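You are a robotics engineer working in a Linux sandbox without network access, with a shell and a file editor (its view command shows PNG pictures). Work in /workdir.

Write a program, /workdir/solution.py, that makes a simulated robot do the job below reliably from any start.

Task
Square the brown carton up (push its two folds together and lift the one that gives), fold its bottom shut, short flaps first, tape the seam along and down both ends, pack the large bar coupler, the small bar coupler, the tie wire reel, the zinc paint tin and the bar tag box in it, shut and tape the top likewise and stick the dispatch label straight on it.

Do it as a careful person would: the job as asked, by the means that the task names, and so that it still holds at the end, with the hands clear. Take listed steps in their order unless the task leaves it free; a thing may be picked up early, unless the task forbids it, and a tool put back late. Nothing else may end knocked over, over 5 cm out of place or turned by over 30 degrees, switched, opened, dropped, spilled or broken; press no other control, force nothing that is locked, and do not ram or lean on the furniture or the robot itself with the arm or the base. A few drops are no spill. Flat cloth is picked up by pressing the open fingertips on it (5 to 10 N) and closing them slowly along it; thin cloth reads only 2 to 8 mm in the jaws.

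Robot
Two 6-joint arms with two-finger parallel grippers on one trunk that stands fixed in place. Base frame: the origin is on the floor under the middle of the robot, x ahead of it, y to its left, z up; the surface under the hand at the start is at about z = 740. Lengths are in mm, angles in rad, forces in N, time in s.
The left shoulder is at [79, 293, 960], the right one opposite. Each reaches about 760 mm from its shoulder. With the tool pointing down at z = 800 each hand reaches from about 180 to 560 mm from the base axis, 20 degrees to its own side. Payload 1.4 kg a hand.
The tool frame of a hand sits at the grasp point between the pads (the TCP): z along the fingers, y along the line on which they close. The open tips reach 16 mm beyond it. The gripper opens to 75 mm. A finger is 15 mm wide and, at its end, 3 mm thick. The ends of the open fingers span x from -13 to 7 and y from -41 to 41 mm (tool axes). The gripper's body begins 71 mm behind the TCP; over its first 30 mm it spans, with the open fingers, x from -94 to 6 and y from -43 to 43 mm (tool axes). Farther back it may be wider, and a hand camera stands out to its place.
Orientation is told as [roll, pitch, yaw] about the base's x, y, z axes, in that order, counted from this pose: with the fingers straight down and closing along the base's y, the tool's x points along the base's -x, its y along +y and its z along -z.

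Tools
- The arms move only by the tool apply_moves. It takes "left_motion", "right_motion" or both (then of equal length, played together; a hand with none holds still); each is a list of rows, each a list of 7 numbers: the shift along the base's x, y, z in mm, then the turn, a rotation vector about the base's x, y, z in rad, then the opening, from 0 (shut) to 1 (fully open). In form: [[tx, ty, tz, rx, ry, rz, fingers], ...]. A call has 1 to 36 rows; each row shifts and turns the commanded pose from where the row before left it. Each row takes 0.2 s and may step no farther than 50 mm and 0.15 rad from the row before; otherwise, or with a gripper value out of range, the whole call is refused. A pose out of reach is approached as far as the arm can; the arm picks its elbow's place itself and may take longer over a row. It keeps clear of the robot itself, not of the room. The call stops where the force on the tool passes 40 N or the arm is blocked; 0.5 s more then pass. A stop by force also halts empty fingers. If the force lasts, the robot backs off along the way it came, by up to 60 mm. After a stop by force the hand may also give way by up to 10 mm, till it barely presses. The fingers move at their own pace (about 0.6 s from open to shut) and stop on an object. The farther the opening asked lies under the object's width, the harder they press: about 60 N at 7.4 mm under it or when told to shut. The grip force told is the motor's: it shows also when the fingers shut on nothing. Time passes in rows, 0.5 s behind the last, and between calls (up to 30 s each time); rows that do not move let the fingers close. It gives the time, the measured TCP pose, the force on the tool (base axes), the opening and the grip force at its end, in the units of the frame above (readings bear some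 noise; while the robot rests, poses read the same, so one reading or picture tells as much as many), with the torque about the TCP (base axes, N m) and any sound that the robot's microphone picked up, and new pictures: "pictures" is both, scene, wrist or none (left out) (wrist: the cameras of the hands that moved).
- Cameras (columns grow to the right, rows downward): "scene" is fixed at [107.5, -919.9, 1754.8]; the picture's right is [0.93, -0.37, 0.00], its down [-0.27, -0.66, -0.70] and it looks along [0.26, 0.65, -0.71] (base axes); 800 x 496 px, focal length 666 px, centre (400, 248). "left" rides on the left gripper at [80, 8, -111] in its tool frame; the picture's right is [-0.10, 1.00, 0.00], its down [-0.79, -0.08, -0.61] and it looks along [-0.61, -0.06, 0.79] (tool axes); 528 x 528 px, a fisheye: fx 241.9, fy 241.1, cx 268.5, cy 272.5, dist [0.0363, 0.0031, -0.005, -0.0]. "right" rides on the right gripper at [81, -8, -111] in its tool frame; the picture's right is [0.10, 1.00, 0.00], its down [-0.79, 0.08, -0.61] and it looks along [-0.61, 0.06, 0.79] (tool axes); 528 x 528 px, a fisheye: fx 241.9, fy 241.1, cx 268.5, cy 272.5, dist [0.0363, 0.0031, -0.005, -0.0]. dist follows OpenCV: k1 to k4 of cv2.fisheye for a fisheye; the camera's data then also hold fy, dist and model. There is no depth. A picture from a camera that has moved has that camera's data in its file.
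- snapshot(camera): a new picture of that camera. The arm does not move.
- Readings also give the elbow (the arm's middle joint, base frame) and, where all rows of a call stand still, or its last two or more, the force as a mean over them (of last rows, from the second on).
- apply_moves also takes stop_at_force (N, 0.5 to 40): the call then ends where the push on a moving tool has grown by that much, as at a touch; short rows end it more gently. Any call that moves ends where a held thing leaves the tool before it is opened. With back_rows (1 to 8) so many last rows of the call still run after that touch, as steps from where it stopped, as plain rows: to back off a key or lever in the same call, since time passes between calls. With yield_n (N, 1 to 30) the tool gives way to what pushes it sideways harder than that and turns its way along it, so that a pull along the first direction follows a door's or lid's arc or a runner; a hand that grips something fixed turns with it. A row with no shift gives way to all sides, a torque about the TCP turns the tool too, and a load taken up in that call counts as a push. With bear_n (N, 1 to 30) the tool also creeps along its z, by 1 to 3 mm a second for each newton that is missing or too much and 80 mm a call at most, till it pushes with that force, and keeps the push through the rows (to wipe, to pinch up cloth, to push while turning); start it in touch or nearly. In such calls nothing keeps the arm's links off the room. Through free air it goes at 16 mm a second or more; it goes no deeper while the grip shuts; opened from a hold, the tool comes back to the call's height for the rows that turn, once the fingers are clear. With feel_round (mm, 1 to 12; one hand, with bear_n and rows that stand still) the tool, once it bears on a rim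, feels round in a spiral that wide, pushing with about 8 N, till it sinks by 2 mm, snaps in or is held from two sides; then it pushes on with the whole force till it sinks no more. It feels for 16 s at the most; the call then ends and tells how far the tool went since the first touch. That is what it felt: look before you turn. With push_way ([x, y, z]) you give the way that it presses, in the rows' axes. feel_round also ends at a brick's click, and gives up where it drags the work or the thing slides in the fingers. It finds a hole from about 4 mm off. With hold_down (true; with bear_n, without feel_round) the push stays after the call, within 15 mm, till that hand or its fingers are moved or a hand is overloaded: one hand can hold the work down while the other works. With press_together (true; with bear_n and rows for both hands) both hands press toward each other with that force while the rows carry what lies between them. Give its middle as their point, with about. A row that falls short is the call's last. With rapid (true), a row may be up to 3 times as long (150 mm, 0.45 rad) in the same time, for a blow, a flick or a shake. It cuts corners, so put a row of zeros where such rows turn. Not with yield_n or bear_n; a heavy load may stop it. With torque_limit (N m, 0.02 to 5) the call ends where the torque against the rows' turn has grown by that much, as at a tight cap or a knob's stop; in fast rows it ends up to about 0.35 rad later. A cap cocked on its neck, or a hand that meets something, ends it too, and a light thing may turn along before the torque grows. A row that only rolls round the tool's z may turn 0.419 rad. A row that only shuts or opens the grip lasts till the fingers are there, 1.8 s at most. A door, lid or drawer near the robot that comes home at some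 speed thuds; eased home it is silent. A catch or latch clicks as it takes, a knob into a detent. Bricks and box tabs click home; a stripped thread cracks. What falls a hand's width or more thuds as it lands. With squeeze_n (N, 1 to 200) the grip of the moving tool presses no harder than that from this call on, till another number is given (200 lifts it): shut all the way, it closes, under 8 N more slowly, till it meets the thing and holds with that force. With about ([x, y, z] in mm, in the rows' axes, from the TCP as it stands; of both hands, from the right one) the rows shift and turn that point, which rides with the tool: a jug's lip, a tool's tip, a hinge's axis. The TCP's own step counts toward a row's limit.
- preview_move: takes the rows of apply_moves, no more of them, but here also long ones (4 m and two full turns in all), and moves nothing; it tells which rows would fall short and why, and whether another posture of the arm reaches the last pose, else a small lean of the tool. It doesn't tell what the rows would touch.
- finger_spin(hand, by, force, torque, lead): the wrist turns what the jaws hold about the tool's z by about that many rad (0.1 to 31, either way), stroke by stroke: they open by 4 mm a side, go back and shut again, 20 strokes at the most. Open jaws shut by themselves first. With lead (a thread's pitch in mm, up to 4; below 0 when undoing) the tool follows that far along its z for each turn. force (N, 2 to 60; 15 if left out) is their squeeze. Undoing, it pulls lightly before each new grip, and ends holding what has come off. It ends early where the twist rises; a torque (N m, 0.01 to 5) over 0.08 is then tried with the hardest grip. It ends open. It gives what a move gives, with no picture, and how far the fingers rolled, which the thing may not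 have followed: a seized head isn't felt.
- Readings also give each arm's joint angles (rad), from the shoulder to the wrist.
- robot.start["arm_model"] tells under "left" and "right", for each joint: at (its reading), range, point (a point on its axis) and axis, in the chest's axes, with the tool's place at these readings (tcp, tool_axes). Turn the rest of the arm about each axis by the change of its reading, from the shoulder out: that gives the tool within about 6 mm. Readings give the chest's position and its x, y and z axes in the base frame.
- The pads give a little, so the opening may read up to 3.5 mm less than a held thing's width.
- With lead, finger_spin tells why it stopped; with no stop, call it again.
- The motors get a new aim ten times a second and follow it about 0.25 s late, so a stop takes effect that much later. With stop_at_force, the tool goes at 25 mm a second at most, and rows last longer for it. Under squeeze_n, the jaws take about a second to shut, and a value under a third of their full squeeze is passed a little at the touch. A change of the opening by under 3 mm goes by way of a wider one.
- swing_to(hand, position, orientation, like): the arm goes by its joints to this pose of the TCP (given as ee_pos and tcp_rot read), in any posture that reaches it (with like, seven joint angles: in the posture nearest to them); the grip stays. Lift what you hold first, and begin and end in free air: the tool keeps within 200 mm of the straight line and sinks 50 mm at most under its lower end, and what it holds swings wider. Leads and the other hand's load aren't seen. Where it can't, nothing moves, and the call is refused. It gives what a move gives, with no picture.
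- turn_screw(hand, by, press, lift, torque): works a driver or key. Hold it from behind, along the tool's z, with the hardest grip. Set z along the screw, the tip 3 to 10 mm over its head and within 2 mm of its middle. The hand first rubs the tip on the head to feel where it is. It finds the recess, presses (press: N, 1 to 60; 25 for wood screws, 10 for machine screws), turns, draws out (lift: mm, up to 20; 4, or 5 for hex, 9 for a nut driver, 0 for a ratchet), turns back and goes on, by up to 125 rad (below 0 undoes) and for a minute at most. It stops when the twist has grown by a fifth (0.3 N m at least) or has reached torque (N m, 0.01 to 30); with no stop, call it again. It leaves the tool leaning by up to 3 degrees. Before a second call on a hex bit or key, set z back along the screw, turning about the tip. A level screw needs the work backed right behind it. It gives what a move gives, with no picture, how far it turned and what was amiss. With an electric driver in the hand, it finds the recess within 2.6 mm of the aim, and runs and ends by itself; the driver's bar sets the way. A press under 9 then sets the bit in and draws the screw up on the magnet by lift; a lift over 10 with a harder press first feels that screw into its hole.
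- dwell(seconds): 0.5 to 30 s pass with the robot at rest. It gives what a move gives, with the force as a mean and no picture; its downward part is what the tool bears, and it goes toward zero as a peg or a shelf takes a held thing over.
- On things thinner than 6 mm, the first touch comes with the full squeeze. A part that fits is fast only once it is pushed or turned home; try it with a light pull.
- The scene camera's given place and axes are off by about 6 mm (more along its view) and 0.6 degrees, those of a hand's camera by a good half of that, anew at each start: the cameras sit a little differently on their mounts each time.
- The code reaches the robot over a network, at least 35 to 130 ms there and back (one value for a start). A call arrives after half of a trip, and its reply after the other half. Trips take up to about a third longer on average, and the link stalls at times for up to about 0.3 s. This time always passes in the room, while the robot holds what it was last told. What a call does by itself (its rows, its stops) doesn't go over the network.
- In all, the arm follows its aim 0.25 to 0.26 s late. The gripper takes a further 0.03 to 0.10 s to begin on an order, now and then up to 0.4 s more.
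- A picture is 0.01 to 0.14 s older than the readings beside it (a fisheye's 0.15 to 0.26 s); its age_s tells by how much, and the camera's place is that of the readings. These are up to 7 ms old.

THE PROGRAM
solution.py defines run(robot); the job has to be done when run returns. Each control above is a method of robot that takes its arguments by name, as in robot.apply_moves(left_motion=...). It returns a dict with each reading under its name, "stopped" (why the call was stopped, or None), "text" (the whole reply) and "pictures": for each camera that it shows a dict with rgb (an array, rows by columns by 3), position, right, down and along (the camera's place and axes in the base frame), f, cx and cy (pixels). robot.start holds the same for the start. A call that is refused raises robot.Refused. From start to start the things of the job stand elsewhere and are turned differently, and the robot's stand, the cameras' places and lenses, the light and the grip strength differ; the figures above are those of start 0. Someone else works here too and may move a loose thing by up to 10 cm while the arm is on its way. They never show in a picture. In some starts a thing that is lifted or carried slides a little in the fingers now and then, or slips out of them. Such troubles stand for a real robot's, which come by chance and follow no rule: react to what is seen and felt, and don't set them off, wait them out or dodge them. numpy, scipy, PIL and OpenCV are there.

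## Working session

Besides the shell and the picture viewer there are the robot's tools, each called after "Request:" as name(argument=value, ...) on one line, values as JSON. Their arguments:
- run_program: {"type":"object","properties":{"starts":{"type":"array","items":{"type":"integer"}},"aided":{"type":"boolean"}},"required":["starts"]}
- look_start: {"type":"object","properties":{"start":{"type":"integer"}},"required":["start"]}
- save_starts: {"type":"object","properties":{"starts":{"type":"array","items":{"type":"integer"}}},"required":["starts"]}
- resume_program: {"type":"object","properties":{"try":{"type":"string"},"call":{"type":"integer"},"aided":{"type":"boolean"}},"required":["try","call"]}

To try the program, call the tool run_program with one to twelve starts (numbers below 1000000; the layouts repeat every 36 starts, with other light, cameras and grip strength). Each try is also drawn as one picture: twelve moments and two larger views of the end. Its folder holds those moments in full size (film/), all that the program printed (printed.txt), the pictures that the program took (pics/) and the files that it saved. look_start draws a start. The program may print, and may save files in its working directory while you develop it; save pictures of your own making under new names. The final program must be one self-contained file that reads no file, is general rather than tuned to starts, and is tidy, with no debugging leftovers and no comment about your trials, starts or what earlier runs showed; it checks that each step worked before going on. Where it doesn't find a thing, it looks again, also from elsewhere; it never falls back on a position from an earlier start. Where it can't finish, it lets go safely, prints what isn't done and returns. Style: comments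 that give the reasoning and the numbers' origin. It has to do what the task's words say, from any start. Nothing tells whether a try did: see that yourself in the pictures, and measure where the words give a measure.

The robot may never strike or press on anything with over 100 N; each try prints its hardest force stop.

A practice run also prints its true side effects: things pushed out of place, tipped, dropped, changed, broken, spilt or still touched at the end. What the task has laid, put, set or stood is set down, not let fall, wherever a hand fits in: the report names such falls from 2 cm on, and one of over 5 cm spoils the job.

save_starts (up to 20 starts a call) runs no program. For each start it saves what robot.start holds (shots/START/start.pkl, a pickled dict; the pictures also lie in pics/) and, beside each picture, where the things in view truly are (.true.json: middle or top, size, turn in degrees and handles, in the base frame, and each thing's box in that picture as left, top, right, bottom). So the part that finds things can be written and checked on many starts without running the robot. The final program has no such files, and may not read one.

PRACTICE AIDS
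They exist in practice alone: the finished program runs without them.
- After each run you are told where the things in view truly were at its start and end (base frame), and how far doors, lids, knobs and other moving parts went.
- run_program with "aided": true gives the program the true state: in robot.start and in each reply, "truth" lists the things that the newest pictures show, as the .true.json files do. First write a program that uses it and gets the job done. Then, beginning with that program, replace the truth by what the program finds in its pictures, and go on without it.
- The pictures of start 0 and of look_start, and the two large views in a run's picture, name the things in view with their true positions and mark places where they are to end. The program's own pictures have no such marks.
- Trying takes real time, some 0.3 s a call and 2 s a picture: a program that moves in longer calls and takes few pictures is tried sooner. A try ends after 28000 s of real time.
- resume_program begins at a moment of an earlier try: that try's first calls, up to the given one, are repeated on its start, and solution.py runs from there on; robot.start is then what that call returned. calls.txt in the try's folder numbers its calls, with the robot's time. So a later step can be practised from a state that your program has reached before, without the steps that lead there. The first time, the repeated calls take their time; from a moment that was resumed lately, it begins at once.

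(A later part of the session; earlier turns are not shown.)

```bash
cd /workdir; cat src/00_head.py src/10_geometry.py src/20_arm.py src/30_things.py
```

```text
"""Erect, tape, pack, shut and label the brown carton with two light arms.

The arms are soft and read their own poses badly, so the program

* first calibrates both arms and all cameras on the outline of the flat carton,
* keeps a model of everything on the bench, which it fits to new pictures before it touches a
  thing and after each step, to see whether the step worked,
* asks for forces rather than positions wherever a hand presses on something.

Lengths are in mm, forces in N and torques in N m. Joint angles and rotation vectors are in rad,
all other angles in degrees. Sizes of the things and of the hand were measured in pictures.
"""
import copy
import itertools
import math
import re
from contextlib import suppress
from dataclasses import dataclass, field, replace
from functools import partial

import cv2
import numpy as np
from scipy.ndimage import gaussian_filter1d
from scipy.spatial.transform import Rotation

cv2.setNumThreads(1)

BENCH = 740.0  # height of the bench top, as the task gives it


class Setback(Exception):
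    """A move or a step did not come out as it should."""
# ---------------------------------------------------------------------------------------------
# Geometry
# ---------------------------------------------------------------------------------------------

def vec(*values):
    return np.array(values, float)


ZERO, UP = vec(0, 0, 0), vec(0, 0, 1)
DOWNWARD = np.diag([-1.0, 1.0, -1.0])  # the tool's axes at roll = pitch = yaw = 0


def sin(degrees):
    return math.sin(math.radians(degrees))


def cos(degrees):
    return math.cos(math.radians(degrees))


def norm(v):
    return np.linalg.norm(v, axis=-1)


def unit(v):
    return v / (norm(v)[..., None] + 1e-12)


def apart(one, other):
    return math.hypot(one.x - other.x, one.y - other.y)


def wrap(degrees, period=360):
    return (degrees + period / 2) % period - period / 2


def about(axis, radians):
    """Rotation matrices about the x (0), y (1) or z (2) axis, for one angle or for many."""
    i, j = (axis + 1) % 3, (axis + 2) % 3
    m = np.zeros(np.shape(radians) + (3, 3))
    m[..., axis, axis] = 1
    m[..., i, i] = m[..., j, j] = np.cos(radians)
    m[..., j, i] = np.sin(radians)
    m[..., i, j] = -m[..., j, i]
    return m


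def rx(degrees):
    return about(0, math.radians(degrees))


def ry(degrees):
    return about(1, math.radians(degrees))


def rz(degrees):
    return about(2, math.radians(degrees))


def rotation(vector):
    return Rotation.from_rotvec(vector).as_matrix()


def turn_between(old, new):
    """The rotation vector, in base axes, that takes the axes `old` to `new`."""
    return Rotation.from_matrix(new @ np.swapaxes(old, -1, -2)).as_rotvec()


def pointing(heading, dip, roll=0.0):
    """Tool axes with the fingers `dip` below level; at roll 0 the camera hangs under the hand."""
    return rz(heading) @ ry(dip - 90) @ DOWNWARD @ rz(roll)


@dataclass(frozen=True)
class Frame:
    origin: np.ndarray
    axes: np.ndarray

    def __call__(self, x, y, z):
        return self.origin + self.axes @ vec(x, y, z)

    def world(self, points):
        return self.origin + points @ self.axes.T

    def local(self, points):
        return (points - self.origin) @ self.axes

    def child(self, origin, axes=np.eye(3)):
        return Frame(self(*origin), self.axes @ axes)
# ---------------------------------------------------------------------------------------------
# The arms
# ---------------------------------------------------------------------------------------------

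# Link lengths and joint ranges follow from robot.start["arm_model"].
UPPER_ARM, FOREARM, FOREARM_BEND, WRIST, HAND, CRANK = 264.0, 252.24, 0.2402, 74.0, 166.2, 44.1
JOINT_MIN = vec(-2.583, -1.535, FOREARM_BEND + 0.1, -1.535, 0.035, -2.059)
JOINT_MAX = vec(3.019, 2.059, 3.054, 1.535, 3.106, 2.059)
STIFFNESS = vec(80, 80, 80, 10, 10, 10)  # N m per rad between a joint's command and its reading
MOST_GIVE = 0.29  # rad; a hand that is truly turned by 0.4 from its command counts as blocked
DRAG = 0.0045  # rad by which friction keeps a moving joint behind its command
LINK_WEIGHTS = (14.4, 9.6, 4.6, 9.8)  # upper arm, forearm, wrist and hand; only their ratio counts
FLEX_SHARE = vec(0, 0.3, 0.6, 1, 0, 0)  # the thinner a link, the more it bends unseen per N m
FULL_GAP = 75.0
TIP = vec(-1, 0, 16)  # the middle of the fingers' ends, in the tool frame

# What the readings do not show, and its likely size: six joint offsets, shift and tilt of the
# arm's foot, shift and tilt of the camera on the hand, and the links' flex (rad per N m).
FAULT_SPREAD = np.r_[[0.05] * 6, [8] * 3, [0.004] * 3, [2.5] * 3, [0.005] * 3, 0.0015]
USUAL_FAULTS = np.r_[np.zeros(18), 0.003]

# One finger as rows of balls: (z, thickness, radius, x of each ball), in the tool frame.
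FINGER_ROWS = ((13, 3, 3.5, (-1,)), (5, 4, 4.5, (-8, 1)), (-5, 6, 5.5, (-16, -6, 4)),
               (-18, 12, 8, (-27, -12, 3)), (-34, 21, 11.5, (-41, -20, 0)),
               (-55, 30, 15, (-77, -53, -29, -5)))
FINGERS = np.array([(x, side * (thick - r), z, r, side) for z, thick, r, xs in FINGER_ROWS
                    for x in xs for side in (-1, 1)])
PAD_BALLS = 12  # so many of the first balls make up the pads, which are meant to touch things
# The rest of the hand: slide plate, crank, motor, camera rod and camera.
HAND_BODY = np.array([(x, y, -78, 15) for x in (-80, -56, -32, -8) for y in (-29, 29)]
                     + [(-80, 0, -76, 15), (-8, 0, -76, 15), (-78, 0, -95, 14)]
                     + [(-CRANK, 0, z, 31) for z in (-105, -135, -166)]
                     + [(x, 0, -117, 9) for x in range(-4, 61, 13)] + [(85, 8, -117, 18)], float)
# The motor that stands out from the wrist, from the knuckle and in the wrist's axes.
WRIST_MOTOR = np.array([(-15, 0, -45, 36), (-62, 0, -8, 37), (-77, 0, 15, 18), (-77, 14, 3, 18),
                        (-77, -14, 3, 18)], float)
BOX_CORNERS = np.array(list(itertools.product((-1, 1), repeat=3)), float)


def headroom(axes, normal):
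    """How far the shut hand, apart from its pads, keeps from a plane that its tips touch."""
    balls = np.vstack([FINGERS[PAD_BALLS:, :4], HAND_BODY])
    return ((balls[:, :3] - TIP) @ (normal @ axes) - balls[:, 3]).min() + 3


@dataclass(frozen=True)
class Aim:
    """Where the point `at` of the tool is to be, and what the hand is to exert there."""
    point: np.ndarray
    axes: np.ndarray
    gap: float = 0.0
    force: np.ndarray = field(default_factory=ZERO.copy)
    at: np.ndarray = field(default_factory=TIP.copy)
    torque: np.ndarray = field(default_factory=ZERO.copy)

    @property
    def tool(self):
        return Frame(self.point - self.axes @ self.at, self.axes)

    def but(self, **changes):
        return replace(self, **changes)

    def shifted(self, step):
        return self.but(point=self.point + step)

    def eased(self):
        return self.but(force=ZERO, torque=ZERO)

    def back(self, distance):
        """The same pose drawn back along the fingers, without force."""
        return self.eased().shifted(-distance * self.axes[:, 2])

    def toward(self, goal, shares):
        """Aims on the straight way to `goal`."""
        start, turn = self.tool(*goal.at), turn_between(self.axes, goal.axes)
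        return [goal.but(point=start + s * (goal.point - start),
                         axes=rotation(s * turn) @ self.axes,
                         force=self.force + s * (goal.force - self.force),
                         torque=self.torque + s * (goal.torque - self.torque)) for s in shares]


@dataclass(frozen=True)
class Load:
    """A thing in a hand: its frame and the balls that cover it, both in the tool frame."""
    thing: object
    frame: Frame
    balls: np.ndarray
    weight: float
    centre: np.ndarray


class Posture:
    """The links of an arm at joint angles `q` (one row of six for each posture)."""

    def __init__(self, side, q):
        column, pitch = about(2, -side * q[:, 0]), q[:, 1] + q[:, 2]
        self.foot = np.broadcast_to(vec(60, 300 * side, 960), (len(q), 3))
        self.shoulder = self.foot + 20 * column[..., 0]
        self.elbow = self.shoulder + UPPER_ARM * (column @ about(1, q[:, 1]))[..., 2]
        self.wrist = self.elbow + FOREARM * (column @ about(1, pitch - FOREARM_BEND))[..., 2]
        self.forearm_root = self.elbow - 60 * (column @ about(1, pitch))[..., 0]
        self.lead_loop = self.elbow + column @ about(1, pitch) @ vec(-96, 0, 44)
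        self.wrist_axes = column @ about(1, pitch + q[:, 3])
        self.knuckle = self.wrist + WRIST * self.wrist_axes[..., 2]
        self.axes = (self.wrist_axes @ about(0, -side * (q[:, 4] - math.pi / 2))
                     @ about(2, -side * q[:, 5]))
        self.tcp = self.knuckle + self.axes @ vec(CRANK, 0, HAND)
        self.pivots = np.stack([self.foot, self.shoulder, self.elbow, self.wrist,
                                self.knuckle, self.knuckle], 1)
        self.hinges = np.stack([-side * column[..., 2]] + [column[..., 1]] * 3
                               + [-side * self.wrist_axes[..., 0], -side * self.axes[..., 2]], 1)

    def torques(self, points, forces, torques=ZERO):
        """The joint torques with which the arm exerts these forces at these points."""
        moments = np.cross(points[:, None] - self.pivots, forces[..., None, :]) / 1000
        return ((moments + torques[..., None, :]) * self.hinges).sum(-1)

    def own_weight(self):
        """The joint torques that hold the arm itself up."""
        middles = ((self.shoulder + self.elbow) / 2, (self.elbow + self.wrist) / 2,
                   0.2 * self.wrist + 0.8 * self.knuckle, self.knuckle + 56 * self.axes[..., 2])
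        return sum(self.torques(middle, weight * UP) * (np.arange(6) <= last)
                   for middle, weight, last in zip(middles, LINK_WEIGHTS, (1, 2, 3, 5)))


class Arm:
    """One arm. All poses and joint angles are true ones unless they are called `read`."""

    def __init__(self, name):
        self.name = name
        self.side = 1 if name == "left" else -1
        self.faults = USUAL_FAULTS.copy()
        self.aim = None  # what it was last asked for
        self.sent = None  # the command that the robot holds for it, in read coordinates
        self.adrift = False  # a call has ended early, so that command is known only roughly
        self.effort = np.zeros(6)  # joint torques asked for beyond the arm's own weight
        self.lead = np.zeros(6)  # what is added to the command against the expected friction
        self.trim = np.zeros(6)  # and what is added because the readings showed it missing
        self.read = np.zeros(6)
        self.gap = FULL_GAP
        self.load = None

    def inverse(self, tcp, axes):
        """Joint angles for many poses, and how far (rad) each keeps from the joints' ends."""
        knuckle = tcp - axes @ vec(CRANK, 0, HAND) - vec(60, 300 * self.side, 960)
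        azimuth = np.arctan2(knuckle[:, 1], knuckle[:, 0])
        local = about(2, -azimuth) @ axes
        pitch = (np.arctan2(local[:, 0, 2], local[:, 2, 2]) + 0.8) % (2 * math.pi) - 0.8
        lean = -np.arcsin(np.clip(local[:, 1, 2], -1, 1))
        local = about(0, -lean) @ about(1, -pitch) @ local
        roll = np.arctan2(local[:, 1, 0], local[:, 0, 0])
        out = norm(knuckle[:, :2]) - 20 - WRIST * np.sin(pitch)
        up = knuckle[:, 2] - WRIST * np.cos(pitch)
        stretch = (out ** 2 + up ** 2 - UPPER_ARM ** 2 - FOREARM ** 2) / (2 * UPPER_ARM * FOREARM)
        bend = np.arccos(np.clip(stretch, -1, 1))
        lift = np.arctan2(out, up) - np.arctan2(FOREARM * np.sin(bend),
                                                UPPER_ARM + FOREARM * np.cos(bend))
        elbow = bend + FOREARM_BEND
        q = np.stack([-self.side * azimuth, lift, elbow, pitch - lift - elbow,
                      math.pi / 2 - self.side * lean, -self.side * roll], 1)
        return q, np.minimum(q - JOINT_MIN, JOINT_MAX - q).min(1) - np.maximum(stretch - 1, 0)

    def footing(self, faults=None):
        """The frame in which the ideal arm stands: shifted and tilted about its foot."""
        faults = self.faults if faults is None else faults
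        foot, tilt = vec(60, 300 * self.side, 960), rotation(faults[9:12])
        return Frame(foot + faults[6:9] - tilt @ foot, tilt)

    def solve(self, aims):
        footing = self.footing()
        axes = np.array([aim.axes for aim in aims])
        tcp = np.array([aim.point - aim.axes @ aim.at for aim in aims])
        return self.inverse(footing.local(tcp), footing.axes.T @ axes)

    def efforts(self, q, aims):
        """The joint torques that carry the load and exert what the aims ask for, or can have."""
        posture = Posture(self.side, q)
        effort = posture.torques(*(np.array([getattr(aim, part) for aim in aims])
                                   for part in ("point", "force", "torque")))
        give, off = ((turns[..., None] * posture.hinges).sum(1)
                     for turns in (effort / STIFFNESS, self.commands(q, 0) - q))
        most = MOST_GIVE - (unit(give) * off).sum(1)
        effort *= (most / np.maximum(norm(give), most))[:, None]
        if self.load:
            effort += posture.torques(posture.tcp + posture.axes @ self.load.centre,
                                      self.load.weight * UP)
        return effort

    def strain(self, q, effort):
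        return -FLEX_SHARE * (Posture(self.side, q).own_weight() + effort)

    def commands(self, q, effort):
        """Read joint angles to command so that the soft arm gets to `q` and exerts `effort`."""
        return q - self.faults[:6] - self.faults[18] * self.strain(q, effort) + effort / STIFFNESS

    def true_joints(self, read=None, effort=None, faults=None):
        read = self.read[None] if read is None else read
        effort = self.effort[None] if effort is None else effort
        faults = self.faults if faults is None else faults
        return read + faults[:6] + faults[18] * self.strain(read, effort)

    def tools(self, q, faults=None):
        posture, footing = Posture(self.side, q), self.footing(faults)
        return [footing.child(tcp, axes) for tcp, axes in zip(posture.tcp, posture.axes)]

    @property
    def tool(self):
        """Where the tool is now."""
        return self.tools(self.true_joints())[0]

    def holds(self, *names):
        return self.load is not None and self.load.thing.name in names

    @property
    def lag(self):
        """How far the point that was last aimed with is from its aim."""
        return self.tool(*self.aim.at) - self.aim.point

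    def told_balls(self, aims):
        """The arm as the robot checks it against itself: at its commands, and without a load."""
        q = self.solve(aims)[0]
        ideal = Arm(self.name)
        balls = np.concatenate(ideal.balls(self.commands(q, self.efforts(q, aims)), self.gap), 1)
        return balls[:, balls[0, :, 3] > 12]

    def balls(self, q, gaps):
        """Balls (x, y, z, radius) that cover the hand with its load, and the arm's links."""
        posture, footing = Posture(self.side, q), self.footing()
        parts = [FINGERS[:, :4], HAND_BODY * vec(1, self.side, 1, 1)]
        hand = np.tile(np.vstack(parts + ([self.load.balls] if self.load else [])), (len(q), 1, 1))
        hand[:, :len(FINGERS), 1] += np.reshape(gaps, (-1, 1)) / 2 * FINGERS[:, 4]
        hand[..., :3] = posture.tcp[:, None] + hand[..., :3] @ np.swapaxes(posture.axes, 1, 2)
        links = [(posture.shoulder + s * (posture.elbow - posture.shoulder), 46)
                 for s in (0, 0.2, 0.4, 0.6, 0.8, 1)]
        links += [(posture.forearm_root + s * (posture.wrist - posture.forearm_root), 38)
                  for s in (0, 0.2, 0.4, 0.6, 0.8, 1)]
        links += [(posture.knuckle + posture.wrist_axes @ ball[:3], ball[3]) for ball in WRIST_MOTOR]
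        links += [(posture.lead_loop, 46)]
        links = np.stack([np.c_[centre, np.full(len(q), r)] for centre, r in links], 1)
        for group in (hand, links):
            group[..., :3] = footing.world(group[..., :3])
        return hand, links
# ---------------------------------------------------------------------------------------------
# The things on the bench
# ---------------------------------------------------------------------------------------------

@dataclass(frozen=True)
class Prism:
    """A convex outline (anticlockwise, in the frame's x and y) drawn out to +-`half` along z."""
    name: str
    frame: Frame
    outline: np.ndarray
    half: float

    @property
    def extent(self):
        return np.r_[np.abs(self.outline).max(0), self.half]

    @property
    def round(self):
        return len(self.outline) > 8

    def distance(self, points):
        """From the points to the box, or for a round outline the cylinder, that holds it."""
        local = self.frame.local(points)
        if self.round:
            beyond = np.stack([norm(local[..., :2]), np.abs(local[..., 2])], -1) - self.extent[1:]
        else:
            beyond = np.abs(local) - self.extent
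        return norm(np.maximum(beyond, 0)) + np.minimum(beyond.max(-1), 0)

    def hull(self):
        """Points all over its sides."""
        ring = np.vstack(np.linspace(self.outline, np.roll(self.outline, 1, 0),
                                     24 // len(self.outline), endpoint=False))
        return self.frame.world(np.vstack([np.c_[ring, np.full(len(ring), z)]
                                           for z in np.linspace(-self.half, self.half, 4)]))

    def balls(self):
        """Balls (x, y, z, radius) that nearly fill it."""
        radius = max(self.extent.min(), 8)
        reach = np.maximum(self.extent - radius, 0)
        spots = np.array(list(itertools.product(*(
            np.linspace(-r, r, 1 + math.ceil(1.5 * r / radius)) for r in reach))))
        if self.round:
            spots[:, :2] *= np.minimum(reach[0] / (norm(spots[:, :2]) + 1e-9), 1)[:, None]
        return np.c_[self.frame.world(spots), np.full(len(spots), radius + 2)]


def block(name, frame, size):
    corners = np.array([(1, 1), (-1, 1), (-1, -1), (1, -1)]) * vec(*size[:2]) / 2
    return Prism(name, frame, corners, size[2] / 2)


def rod(name, frame, diameter, length, sides=20):
    angles = np.arange(sides) * 2 * math.pi / sides
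    return Prism(name, frame, diameter / 2 * np.c_[np.cos(angles), np.sin(angles)], length / 2)


LARGE, SMALL, REEL, TIN, TAGS = ("large bar coupler", "small bar coupler", "tie wire reel",
                                 "zinc paint tin", "bar tag box")
GUN, LABEL, FEEDER = "tape gun", "dispatch label", "label feeder"
# Length, width and height. A thing's own x runs along its length.
SIZES = {LARGE: (60, 37, 32), SMALL: (50, 30, 26), REEL: (56, 56, 30), TIN: (52, 52, 40),
         TAGS: (75, 45, 30), GUN: (127, 20, 58), FEEDER: (118, 120, 75), LABEL: (114, 76, 0.4)}
GOODS = LARGE, SMALL, REEL, TIN, TAGS
WEIGHTS = {LARGE: 3.2, SMALL: 1.5, REEL: 1.5, TIN: 1.2, TAGS: 0.6, GUN: 4.0}  # as the wrist tells
# The gun's length, width and frame are those of its handle, with x toward the nose.
ROLLER, ROLLER_RADIUS = vec(227.5, -32, 0), 12.0
TAPE_ROLL, GUN_CENTRE = vec(125, 26.5, 0), vec(112, 15, 0)
LABEL_LEAD = 26.0  # the label's middle lies so far before the feeder's; 24 mm of it stand free
# All things lie flat at first. One that slips out of the fingers may come to lie otherwise.
# The last two are the gun standing on the end of its handle and on the rim of its roll or roller.
FLAT, ON_SIDE, ON_END, ON_BACK, ON_ROLL, ON_ROLLER = range(6)
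LIES = np.eye(3), rx(90), rz(90) @ ry(-90) @ rx(180), rx(180), ry(-21) @ rx(-90), ry(-6.7) @ rx(90)
OTHER_LIES = {LARGE: [ON_END], SMALL: [ON_END], REEL: [ON_SIDE], TIN: [ON_SIDE],
              TAGS: [ON_SIDE, ON_END], GUN: [ON_BACK, ON_ROLL, ON_ROLLER], FEEDER: []}
# The robot's own beam and mast.
TRUNK = (block("trunk", Frame(vec(35, 0, 823), np.eye(3)), (250, 900, 60)),
         rod("trunk", Frame(vec(-59, 0, 1300), np.eye(3)), 70, 900))


@dataclass(frozen=True)
class Thing:
    name: str
    x: float
    y: float
    yaw: float
    foot: float = BENCH
    lie: int = FLAT

    @property
    def size(self):
        return np.abs(LIES[self.lie]) @ SIZES[self.name]

    @property
    def round(self):
        """Whether it looks the same from all sides."""
        return self.name in (REEL, TIN) and self.lie == FLAT

    @property
    def frame(self):
        return Frame(vec(self.x, self.y, self.foot + self.size[2] / 2), rz(self.yaw))

    @property
    def centre(self):
        """Its centre of gravity, in its frame."""
        return LIES[self.lie] @ GUN_CENTRE * (self.name == GUN)

    def changed(self, by):
        return replace(self, x=self.x + by[0], y=self.y + by[1], yaw=self.yaw + by[2])

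    def taken(self, held):
        """The thing as a hand's load, lying at the frame `held` in it."""
        return Load(self, held, np.vstack([prism.balls() for prism in self.prisms(held)]),
                    WEIGHTS[self.name], held.world(self.centre))

    def prisms(self, frame=None):
        name, frame = self.name, (frame or self.frame).child(ZERO, LIES[self.lie])
        if name == GUN:  # its side plate matters only when that is on top
            return [block(name, frame, (127, 20, 28)),
                    rod(name, frame.child(TAPE_ROLL), 106, 49),
                    rod(name, frame.child(ROLLER), 2 * ROLLER_RADIUS, 52),
                    block(name, frame.child((135, 0, -27)), (180, 62, 2))][:3 + (self.lie != FLAT)]
        length, width, height = SIZES[name]
        if name in (LARGE, SMALL):  # hexagonal bars lying on a flat
            return [rod(name, frame.child(ZERO, rz(90) @ rx(90)), width, length, 6)]
        if name in (REEL, TIN):
            return [rod(name, frame, width, height)]
        label = block(name, frame.child((LABEL_LEAD, 0, height / 2)), SIZES[LABEL])
        return [block(name, frame, SIZES[name]), label][:1 + (name == FEEDER)]


LENGTH, WIDTH, CARD, FLAP = 240.0, 170.0, 3.5, 86.0  # inside sizes, card thickness, flap depth
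LONG_RIM, SHORT_RIM = 50.5, 47.0  # from the walls' middle to the long and short flaps' creases
FLOOR = BENCH + 2 * CARD
SIDES = ("left", "right", "near", "far")
OPEN, SHUT = (0.0,) * 4, (90.0,) * 4


@dataclass(frozen=True)
class Carton:
    """The carton. Its frame is in the middle of the four walls: x to the far long wall, y to the
    left end and z out of the upper mouth. When it is `lying`, that mouth faces the robot and the
    far wall is on top. `corner` is 2 degrees when it is flat and 90 when it is square."""
    x: float
    y: float
    yaw: float
    lying: bool = True
    corner: float = 2.0
    upper: tuple = OPEN  # how far the flaps are folded in, in the order of SIDES
    lower: tuple = OPEN
    name = "carton"

    @property
    def frame(self):
        if self.lying:
            height = CARD + WIDTH / 2 * sin(self.corner)
        else:
            height = LONG_RIM + max(CARD / 2, FLAP * cos(min(self.lower[2:])))
        return Frame(vec(self.x, self.y, BENCH + height), rz(self.yaw) @ ry(-90 * self.lying))

    @property
    def ground(self):
        """The level frame on the bench under the carton's middle."""
        return Frame(vec(self.x, self.y, BENCH), rz(self.yaw))

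    @property
    def taped(self):
        return SHUT in (self.upper, self.lower)

    def changed(self, by):
        """The carton with x, y, yaw and, if given, its corner changed by so much."""
        return replace(self, x=self.x + by[0], y=self.y + by[1], yaw=self.yaw + by[2],
                       corner=max(self.corner + sum(by[3:]), 1))

    def covers(self, points):
        return (np.abs(self.ground.local(points)[..., :2]) < (WIDTH / 2, LENGTH / 2)).all(-1)

    def folded(self, **angles):
        return replace(self, upper=tuple(map(angles.get, SIDES, self.upper)))

    def wall(self, side):
        """The frame in the middle of a wall: x out of the carton, y along the wall, z as ours."""
        across = vec(sin(self.corner), -cos(self.corner), 0)
        middle, heading = {"left": (vec(0, LENGTH / 2, 0), self.corner),
                           "right": (vec(0, -LENGTH / 2, 0), self.corner + 180),
                           "near": (-WIDTH / 2 * across, 180), "far": (WIDTH / 2 * across, 0)}[side]
        return self.frame.child(middle, rz(heading)).child((CARD / 2, 0, 0))

    def flap(self, side, angle, end=1):
        """The frame in the middle of a flap's crease: x out of its outer face, z to its edge."""
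        rim = SHORT_RIM if side in SIDES[:2] else LONG_RIM
        return self.wall(side).child((0, 0, end * rim), rx(90 - 90 * end) @ ry(-angle))

    def prisms(self):
        parts = []
        for i, side in enumerate(SIDES):
            span, rim = (WIDTH, SHORT_RIM) if i < 2 else (LENGTH, LONG_RIM)
            parts.append(block(f"carton {side} wall", self.wall(side), (CARD, span, 2 * rim)))
            for end, word, angles in ((1, "upper", self.upper), (-1, "lower", self.lower)):
                middle = self.flap(side, angles[i], end).child((0, 0, FLAP / 2))
                parts.append(block(f"carton {word} {side} flap", middle, (CARD, span - 6, FLAP)))
        return parts
```

```bash
cd /workdir; cat src/40_motion.py
```

```text
# ---------------------------------------------------------------------------------------------
# Moving
# ---------------------------------------------------------------------------------------------

ROW_TIME, ROWS_PER_CALL = 0.2, 36
ROW_SHIFT, ROW_TURN = 45.0, 0.135  # nine tenths of what apply_moves allows in one row
FAR = 80.0  # clearances beyond this are all alike
ROBOT_BERTH = 15.0  # the robot refuses poses that come near itself, so keep further from it
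JOINT_BERTH = vec(0.1, 0.1, 0.45, 0.2, 0.2, 0.2)  # the robot follows badly with a straight elbow
PARKED = {name: Aim(vec(390, 290 * side, 1240), pointing(-15 * side, 25))  # out of all ways
          for name, side in (("left", 1), ("right", -1))}


def between(first, second):
    """The least distance between two sets of balls, for each posture."""
    a, b = first[..., :3] - vec(400, 0, 900), second[..., :3] - vec(400, 0, 900)
    squares = ((a ** 2).sum(-1)[..., None] + (b ** 2).sum(-1)[..., None, :]
               - 2 * a @ np.swapaxes(b, -1, -2))
    return (np.sqrt(np.maximum(squares, 0)) - first[..., 3:] - second[..., None, :, 3]).min((1, 2))


class Rig:
    """The robot and what is known of the things around it."""

    def __init__(self, robot):
        self.robot = robot
        self.arms = self.left, self.right = Arm("left"), Arm("right")
        self.things = {}  # by name; a thing that is in a hand is that arm's load instead
        self.fixtures = []  # other shapes to keep clear of
        self.bench = None  # a prism whose outline is the bench top's
        self.random = np.random.default_rng(0)
        self.attempt = 0  # how often the present step has failed
        self.maybe = ()  # how else the carton may lie, should the present move go wrong
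        self.gun_home = None  # where the gun belongs
        self.tape_laid = False  # the gun has done its run, but is not yet back there
        self.fallen = []  # the names of things that may have tumbled and are yet to be found
        self.dropped = set()  # the names of things that have fallen and not been set down since
        self.label = None  # the label's frame, once it lies on the carton
        self.scene_faults = np.zeros(6)  # shift and tilt of the scene camera, in its own axes
        self.casts = {}  # each camera's colour cast
        self.take(robot.start)
        for arm in self.arms:
            arm.sent = arm.read
            self.reset(arm, arm.gap)

    @property
    def carton(self):
        return self.things[Carton.name]

    @property
    def loose(self):
        return [thing for name, thing in self.things.items() if name in GOODS and thing.foot < FLOOR]

    @property
    def packed(self):
        return [thing for name, thing in self.things.items() if name in GOODS and thing.foot >= FLOOR]

    def note(self, thing):
        if thing.name == Carton.name:  # what is packed goes along
            for good in self.packed:
                x, y, _ = thing.ground.world(self.carton.ground.local(good.frame.origin))
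                self.note(replace(good, x=x, y=y, yaw=good.yaw + thing.yaw - self.carton.yaw))
        self.things[thing.name] = thing
        return thing

    def other(self, arm):
        return self.right if arm is self.left else self.left

    def take(self, reply):
        """Take over the readings of a reply."""
        for arm in self.arms:
            axes = Rotation.from_euler("xyz", reply[arm.name + "_tcp_rot"]).as_matrix() @ DOWNWARD
            arm.read = arm.inverse(vec(*reply[arm.name + "_ee_pos"])[None], axes[None])[0][0]
            arm.gap = float(reply[arm.name + "_finger_gap"])

    def reset(self, arm, gap):
        """Go on from where the arm stands."""
        arm.effort = arm.lead = arm.trim = np.zeros(6)
        arm.aim = Aim(arm.tool(*TIP), arm.tool.axes, min(gap, FULL_GAP))

    # -- clearance ------------------------------------------------------------------------------

    def obstacles(self, ignore=()):
        shapes = [prism for thing in self.things.values() for prism in thing.prisms()]
        return [shape for shape in shapes + self.fixtures if not shape.name.startswith(ignore)]

    def gauge(self, arm, ignore=(), touch=(), beside=True):
        """A function of joint angles and gaps that tells how much room the arm has there.

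        Shapes whose names begin as in `ignore` do not count, those in `touch` (and the "bench")
        do not count for the pads. `beside` lists the other arm's aims; True takes it where it is
        and False leaves it out."""
        shapes = [(shape, 0) for shape in self.obstacles(ignore)]
        shapes += [(shape, ROBOT_BERTH) for shape in TRUNK]
        bounds = [shape.frame.world(BOX_CORNERS * shape.extent) for shape, _ in shapes]
        other = self.other(arm)
        if beside:
            aims = [other.aim] if beside is True else beside
            others = np.vstack(np.concatenate(other.balls(other.solve(aims)[0], other.gap), 1))
            others = others[others[:, 3] > 7]

        def room(q, gaps):
            hand, links = arm.balls(q, np.maximum(gaps, arm.gap) if arm.load else gaps)
            balls = np.concatenate([hand, links[:, 3:]], 1)
            pads = np.arange(balls.shape[1]) < PAD_BALLS
            pads[len(FINGERS) + len(HAND_BODY):hand.shape[1]] = True  # the load touches, too
            free = balls[..., 2] - balls[..., 3] - BENCH
            if "bench" in touch:
                free[:, pads] = FAR
            low, high = balls[..., :3] - balls[..., 3:] - FAR, balls[..., :3] + balls[..., 3:] + FAR
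            for (shape, berth), corners in zip(shapes, bounds):
                near = ((high > corners.min(0)) & (low < corners.max(0))).all(-1)
                if shape.name.startswith(touch):
                    near[:, pads] = False
                if near.any():
                    some = balls[near]
                    free[near] = np.minimum(free[near],
                                            shape.distance(some[:, :3]) - some[:, 3] - berth)
            stout = balls[0, :, 3] > 7
            own = between(hand[:, stout[:hand.shape[1]]], links[:, :10]) - ROBOT_BERTH
            free = np.where(own > 0, free.min(1), np.minimum(free.min(1), own))
            if beside:
                free = np.minimum(free, between(balls[:, stout], others) - ROBOT_BERTH)
            return free
        return room

    def rate(self, arm, ways, enough=20.0, beside=True, **rules):
        """For each way (a list of aims) the least room on it, up to `enough`. Nearness to the
        joints' ends counts alike: 0.1 rad is worth 10 mm."""
        aims = [aim for way in ways for aim in way]
        q, spare = arm.solve(aims)
        command = arm.commands(q, arm.efforts(q, aims))
        # Near full stretch a radian of the elbow is worth few millimetres.
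        spare = np.minimum(spare + 0.05, np.minimum((command - JOINT_MIN) * vec(1, 1, 0.4, 1, 1, 1),
                                                    JOINT_MAX - command).min(1))
        starts = np.cumsum([0] + [len(way) for way in ways[:-1]])
        scores = np.minimum(100 * spare - 1000 * np.maximum(0.03 - spare, 0), enough)
        reachable = np.minimum.reduceat(scores, starts) > 0
        check = np.flatnonzero(np.repeat(reachable, [len(way) for way in ways]))
        gaps, room = np.array([aim.gap for aim in aims]), self.gauge(arm, beside=beside, **rules)
        other = self.other(arm)
        others = [other.told_balls([other.aim] if beside is True else beside)] if beside else []
        for chunk in filter(len, np.array_split(check, len(check) // 300 + 1)):
            told = arm.told_balls([aims[i] for i in chunk])
            own = ([between(told, np.vstack(balls)) for balls in others]
                   + [(shape.distance(told[..., :3]) - told[..., 3]).min(1) for shape in TRUNK])
            scores[chunk] = np.min([scores[chunk], room(q[chunk], gaps[chunk]),
                                    np.min(own, 0) - ROBOT_BERTH], 0)
        return np.minimum.reduceat(scores, starts) - 100 * ~reachable

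    def best(self, arm, make, choices, cost=None, least=0.0, **rules):
        """The choice for which make(*choice) is the roomiest way, less its cost (in mm). Once a
        step has failed twice, chance has a growing say, so that it is tried in other ways."""
        choices = list(choices)
        scores = self.rate(arm, [make(*choice) for choice in choices], **rules)
        costs = np.array([cost(*choice) if cost else 0 for choice in choices])
        costs = costs + 1.5 * max(self.attempt - 1, 0) * self.random.random(len(costs))
        if scores.max() < least:
            raise Setback(f"the {arm.name} hand has no room ({scores.max():.0f} mm at best)")
        return choices[int(np.argmax(np.where(scores >= least, scores - costs, -np.inf)))]

    def hunt(self, merits, choices, spread, widths, count=60, keep=5):
        """Keep the best of the choices (rows of numbers) and draw new ones around them, by each of
        the widths times `spread` in turn. It returns the best merit and its choice."""
        choices = np.array(choices, float)
        scores = merits(choices)
        for width in widths:
            top = np.argsort(-scores)[:keep]
            new = self.random.normal(choices[np.resize(top, count)], width * spread)
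            choices, scores = np.vstack([choices[top], new]), np.r_[scores[top], merits(new)]
        return scores.max(), choices[scores.argmax()]

    # -- playing rows ---------------------------------------------------------------------------

    def play(self, tracks):
        """Send tracks {arm: (joint angles, efforts, gaps)} of equal length as rows."""
        commands = {}
        for arm, (q, effort, _) in tracks.items():
            command = arm.commands(q, effort) + arm.trim
            for row, step in zip(command, np.diff(q, axis=0, prepend=arm.solve([arm.aim])[0])):
                arm.lead = np.clip(arm.lead + 1.5 * step, -DRAG, DRAG)
                row += arm.lead
            commands[arm] = np.vstack([arm.sent, np.clip(command, JOINT_MIN + 0.02, JOINT_MAX - 0.02)])
        # Cut up any step that would be too long for one row.
        parts = 1
        for arm, command in commands.items():
            posture = Posture(arm.side, command)
            parts = np.maximum(parts, np.ceil(np.maximum(
                norm(np.diff(posture.tcp, axis=0)) / (ROW_SHIFT + 2),
                norm(turn_between(posture.axes[:-1], posture.axes[1:])) / (ROW_TURN + 0.005))))
        times = np.concatenate([i + np.arange(1, n + 1) / n for i, n in enumerate(parts)])
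        for some in np.array_split(times, math.ceil(len(times) / ROWS_PER_CALL)):
            self.send({arm: (np.stack([np.interp(some, range(len(c)), c) for c in command.T], 1),
                             tracks[arm][2][np.ceil(some).astype(int) - 1])
                       for arm, command in commands.items()})
        for arm, (_, effort, _) in tracks.items():
            arm.effort = effort[-1]

    def send(self, rows, missed=0.0):
        """Call apply_moves with {arm: (joint angles to command, gaps)}. A row that falls short is
        the call's last; the rest follow as long as no more than 12 mm have been `missed` in all."""
        motions = {}
        for arm, (command, gaps) in rows.items():
            posture = Posture(arm.side, np.vstack([arm.sent, command]))
            motions[arm.name + "_motion"] = np.c_[
                np.diff(posture.tcp, axis=0), turn_between(posture.axes[:-1], posture.axes[1:]),
                np.clip(gaps, 0, FULL_GAP) / FULL_GAP].round(6).tolist()
        try:
            reply = self.robot.apply_moves(**motions)
        except self.robot.Refused as refusal:
            raise self.halted(f"refused: {refusal}") from None
        short = "; ".join(f"{key}: {reply[key]}" for key in reply if "out of reach" in key)
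        done = max(map(int, re.findall(r"row (\d+)", short)), default=len(gaps))
        missed += sum(float(shift) + 100 * float(turn)
                      for shift, turn in re.findall(r"([\d.]+) mm and ([\d.]+) rad", short))
        for arm, (command, _) in rows.items():
            arm.sent = command[done - 1]
            arm.adrift |= arm.name in short
        self.heed(reply, [short] * (missed > 12))
        if done < len(gaps):
            self.send({arm: [part[done:] for part in row] for arm, row in rows.items()}, missed)

    def heed(self, reply, troubles):
        """Take over a reply, and raise a setback if it tells of a stop or a slip."""
        self.take(reply)
        for arm in self.arms:
            if reply["stopped"]:  # this sets the commands of both hands back to where they are
                arm.sent = arm.read
            if arm.holds(GUN, *GOODS) and arm.gap < 10:  # they are at least 20 mm thick
                x, y, _ = arm.tool.world(arm.load.frame.origin)
                thing, arm.load = replace(arm.load.thing, x=x, y=y, foot=BENCH), None
                self.fallen.append(self.note(thing).name)
                self.dropped.add(thing.name)
                troubles.append(f"the {thing.name} has slipped out of the fingers")
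        if troubles or reply["stopped"]:
            raise self.halted("; ".join(troubles) or reply["stopped"])

    def halted(self, why):
        for arm in self.arms:
            self.reset(arm, 0.0 if arm.load or (arm.aim.gap == 0 and arm.gap < 8) else arm.gap)
            arm.adrift = True
        return Setback(why)

    def move(self, ways, speed=80.0):
        """Lead the hands along straight lines through their aims, {arm: aims}, in step."""
        last = {arm: arm.aim for arm in ways}
        samples = {arm: [] for arm in ways}
        for i in range(max(map(len, ways.values()))):
            goals = {arm: way[min(i, len(way) - 1)] for arm, way in ways.items()}
            # A turn counts as the way of a point 120 mm out, a change of force as the 5 mm
            # per N by which the arm gives.
            length = max(max(norm(goal.point - last[arm].tool(*goal.at)),
                             120 * norm(turn_between(last[arm].axes, goal.axes)),
                             5 * norm(goal.force - last[arm].force)) for arm, goal in goals.items())
            count = max(1, math.ceil(length / (speed * ROW_TIME)))
            for arm, goal in goals.items():
                samples[arm] += last[arm].toward(goal, np.arange(1, count + 1) / count)
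            last = goals
        tracks = {}
        for arm, aims in samples.items():
            q, spare = arm.solve(aims)
            if spare.min() < -0.14:
                raise Setback(f"the {arm.name} hand cannot reach")
            tracks[arm] = q, arm.efforts(q, aims), np.array([aim.gap for aim in aims])
        self.play(tracks)
        for arm in ways:
            arm.aim = last[arm]

    def grip(self, arm, gap):
        """Work the fingers alone; such a row lasts until they are there."""
        self.send({arm: ([arm.sent] * 2, [gap] * 2)})
        arm.aim = arm.aim.but(gap=gap)

    def grasp(self, arm, thing, width, held):
        """Shut the fingers on a thing, which then lies at the frame `held` in the hand."""
        self.grip(arm, 0)
        print(f"  grasp {thing.name} {arm.gap:.1f} of {width:.0f}")  # DEV
        if not -6 < arm.gap - width < 5:  # the pads give by up to 3.5 mm
            raise Setback(f"the fingers have missed the {thing.name}")
        self.things.pop(thing.name, None)
        arm.load = thing.taken(held)

    def release(self, arm, thing, gap):
        """Open the fingers on a load that has been set down as `thing`."""
        self.grip(arm, min(max(gap, arm.gap + 7), FULL_GAP))
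        arm.load, arm.aim = None, arm.aim.eased()
        self.dropped.discard(self.note(thing).name)

    def settle(self, *arms, within=1.5):
        """In free air, add to the commands what friction has kept the joints from doing."""
        for _ in range(2):
            late = [arm for arm in arms if norm(arm.lag) > within]
            if not late:
                return
            for arm in late:
                missing = arm.solve([arm.aim])[0][0] - arm.true_joints()[0]
                arm.trim = np.clip(arm.trim + 0.8 * missing, -0.04, 0.04)
            self.move({arm: [arm.aim] for arm in late})

    # -- free travel ----------------------------------------------------------------------------

    def route(self, arm, goal, berth, **rules):
        """Corner postures of a free way to `goal`: two random trees, then cut short."""
        ends = arm.solve([arm.aim, goal])[0]
        gap, gauge = max(arm.aim.gap, goal.gap), self.gauge(arm, **rules)

        def room(q):
            """What is carried stays over the bench, so that it cannot fall on the floor."""
            if not arm.holds(GUN, *GOODS):
                return gauge(q, gap)
            posture = Posture(arm.side, q)
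            centres = arm.footing().world(posture.tcp + posture.axes @ arm.load.centre)
            return np.minimum(gauge(q, gap), berth - 30 - self.bench.distance(centres))

        tight, widening = np.minimum(room(ends), berth) - 1.5, 30

        def free(a, b):
            """Near a tight end the way need only be as roomy as that end."""
            q = np.linspace(a, b, int(np.abs(b - a) @ vec(25, 25, 20, 12, 9, 5)) + 2)
            need = (tight + widening * norm(q[:, None] - ends)).min(1)
            return (room(q) >= np.minimum(need, berth)).all()

        if free(*ends):
            return ends
        trees = [[[ends[0]]], [[ends[1]]]]  # each tree is a list of ways from its root
        for turn in range(900):
            tree, facing = trees[turn % 2], trees[1 - turn % 2]
            slack = vec(0.5, 0.7, 0.7, 0.8, 0.6, 0.6) * min(0.2 + turn / 150, 1.2)  # short ways first
            widening = 30 if turn < 300 else 5
            target = self.random.uniform(
                *np.clip([ends.min(0) - slack, ends.max(0) + slack],
                         JOINT_MIN + arm.faults[:6] + JOINT_BERTH,
                         JOINT_MAX + arm.faults[:6] - JOINT_BERTH))
            way = min(tree, key=lambda w: norm(w[-1] - target))
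            new = way[-1] + unit(target - way[-1]) * min(norm(target - way[-1]),
                                                         self.random.uniform(0.1, 0.7))
            if not free(way[-1], new):
                continue
            tree.append(way + [new])
            rest = min(facing, key=lambda w: norm(w[-1] - new))
            if free(new, rest[-1]):
                corners = (way + [new] + rest[::-1])[::1 - 2 * (turn % 2)]
                break
        else:
            raise Setback(f"the {arm.name} arm finds no free way")
        for _ in range(25):
            i, j = sorted(self.random.choice(len(corners) - 1, 2, replace=False))
            a, b = (corners[k] + self.random.random() * (corners[k + 1] - corners[k])
                    for k in (i, j))
            if free(a, b):
                corners = corners[:i + 1] + [a, b] + corners[j + 1:]
        return np.array(corners)

    def travel(self, goals, berth=25.0, pace=1.0, ignore=()):
        """Bring the hands to their goals, {arm: aim}, through free air: together if they then
        keep apart, else one after the other."""
        if len(goals) == 2:
            try:
                routes = {arm: self.route(arm, goal, berth, ignore=ignore, beside=False)
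                          for arm, goal in goals.items()}
                tracks = self.paced(routes, pace)
                gaps = between(*(np.concatenate(arm.balls(tracks[arm], FULL_GAP), 1)
                                 for arm in self.arms))
                if gaps.min() >= min(berth + ROBOT_BERTH, gaps[0] - 2, gaps[-1] - 2):
                    return self.follow(tracks, goals)
            except Setback:
                pass
            first = max(goals, key=lambda arm: self.rate(arm, [[goals[arm]]], enough=FAR)[0])
            for arm in (first, self.other(first)):
                self.travel({arm: goals[arm]}, berth, pace, ignore)
            return None
        routes = {arm: self.route(arm, goal, berth, ignore=ignore) for arm, goal in goals.items()}
        return self.follow(self.paced(routes, pace), goals) if goals else None

    @staticmethod
    def paced(routes, pace):
        """The routes cut into equally many rows, with a gentle start and end."""
        fine, clocks = {}, {}
        for arm, corners in routes.items():
            fine[arm] = np.vstack([np.linspace(a, b, 12) for a, b in zip(corners, corners[1:])])
            posture = Posture(arm.side, fine[arm])
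            clocks[arm] = np.r_[0, np.cumsum(1e-6 + np.maximum.reduce([
                norm(np.diff(posture.tcp, axis=0)) / ROW_SHIFT,
                norm(turn_between(posture.axes[:-1], posture.axes[1:])) / ROW_TURN,
                np.abs(np.diff(fine[arm], axis=0)).max(1) / 0.2]))]
        count = math.ceil(max(clock[-1] for clock in clocks.values()) / pace)
        shares = np.r_[np.arange(count) + 0.6, count] / count
        return {arm: np.stack([np.interp(shares * clock[-1], clock, q) for q in fine[arm].T], 1)
                for arm, clock in clocks.items()}

    def follow(self, tracks, goals):
        for arm in tracks:
            arm.trim = np.zeros(6)
            self.anchor(arm)
        # Fingers shut only half way there, where they cannot pinch what they have just left.
        self.play({arm: (q, arm.efforts(q, [goals[arm].eased()] * len(q)),
                         np.maximum(goals[arm].gap, arm.aim.gap * (np.arange(len(q)) < len(q) // 2)))
                   for arm, q in tracks.items()})
        for arm, goal in goals.items():
            arm.aim = goal.eased()
            self.anchor(arm)

    def anchor(self, arm):
        """Rows are relative, so after a stop tell the robot the command outright."""
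        if not arm.adrift or self.rate(arm, [[arm.aim]], enough=FAR)[0] < 8:
            return
        posture = Posture(arm.side, arm.sent[None])
        angles = Rotation.from_matrix(posture.axes[0] @ DOWNWARD).as_euler("xyz")
        try:
            self.heed(self.robot.swing_to(hand=arm.name, position=posture.tcp[0].tolist(),
                                          orientation=angles.tolist(),
                                          like=np.insert(arm.sent, 2, 0).tolist()), [])
            arm.adrift = False
        except self.robot.Refused:
            pass
```

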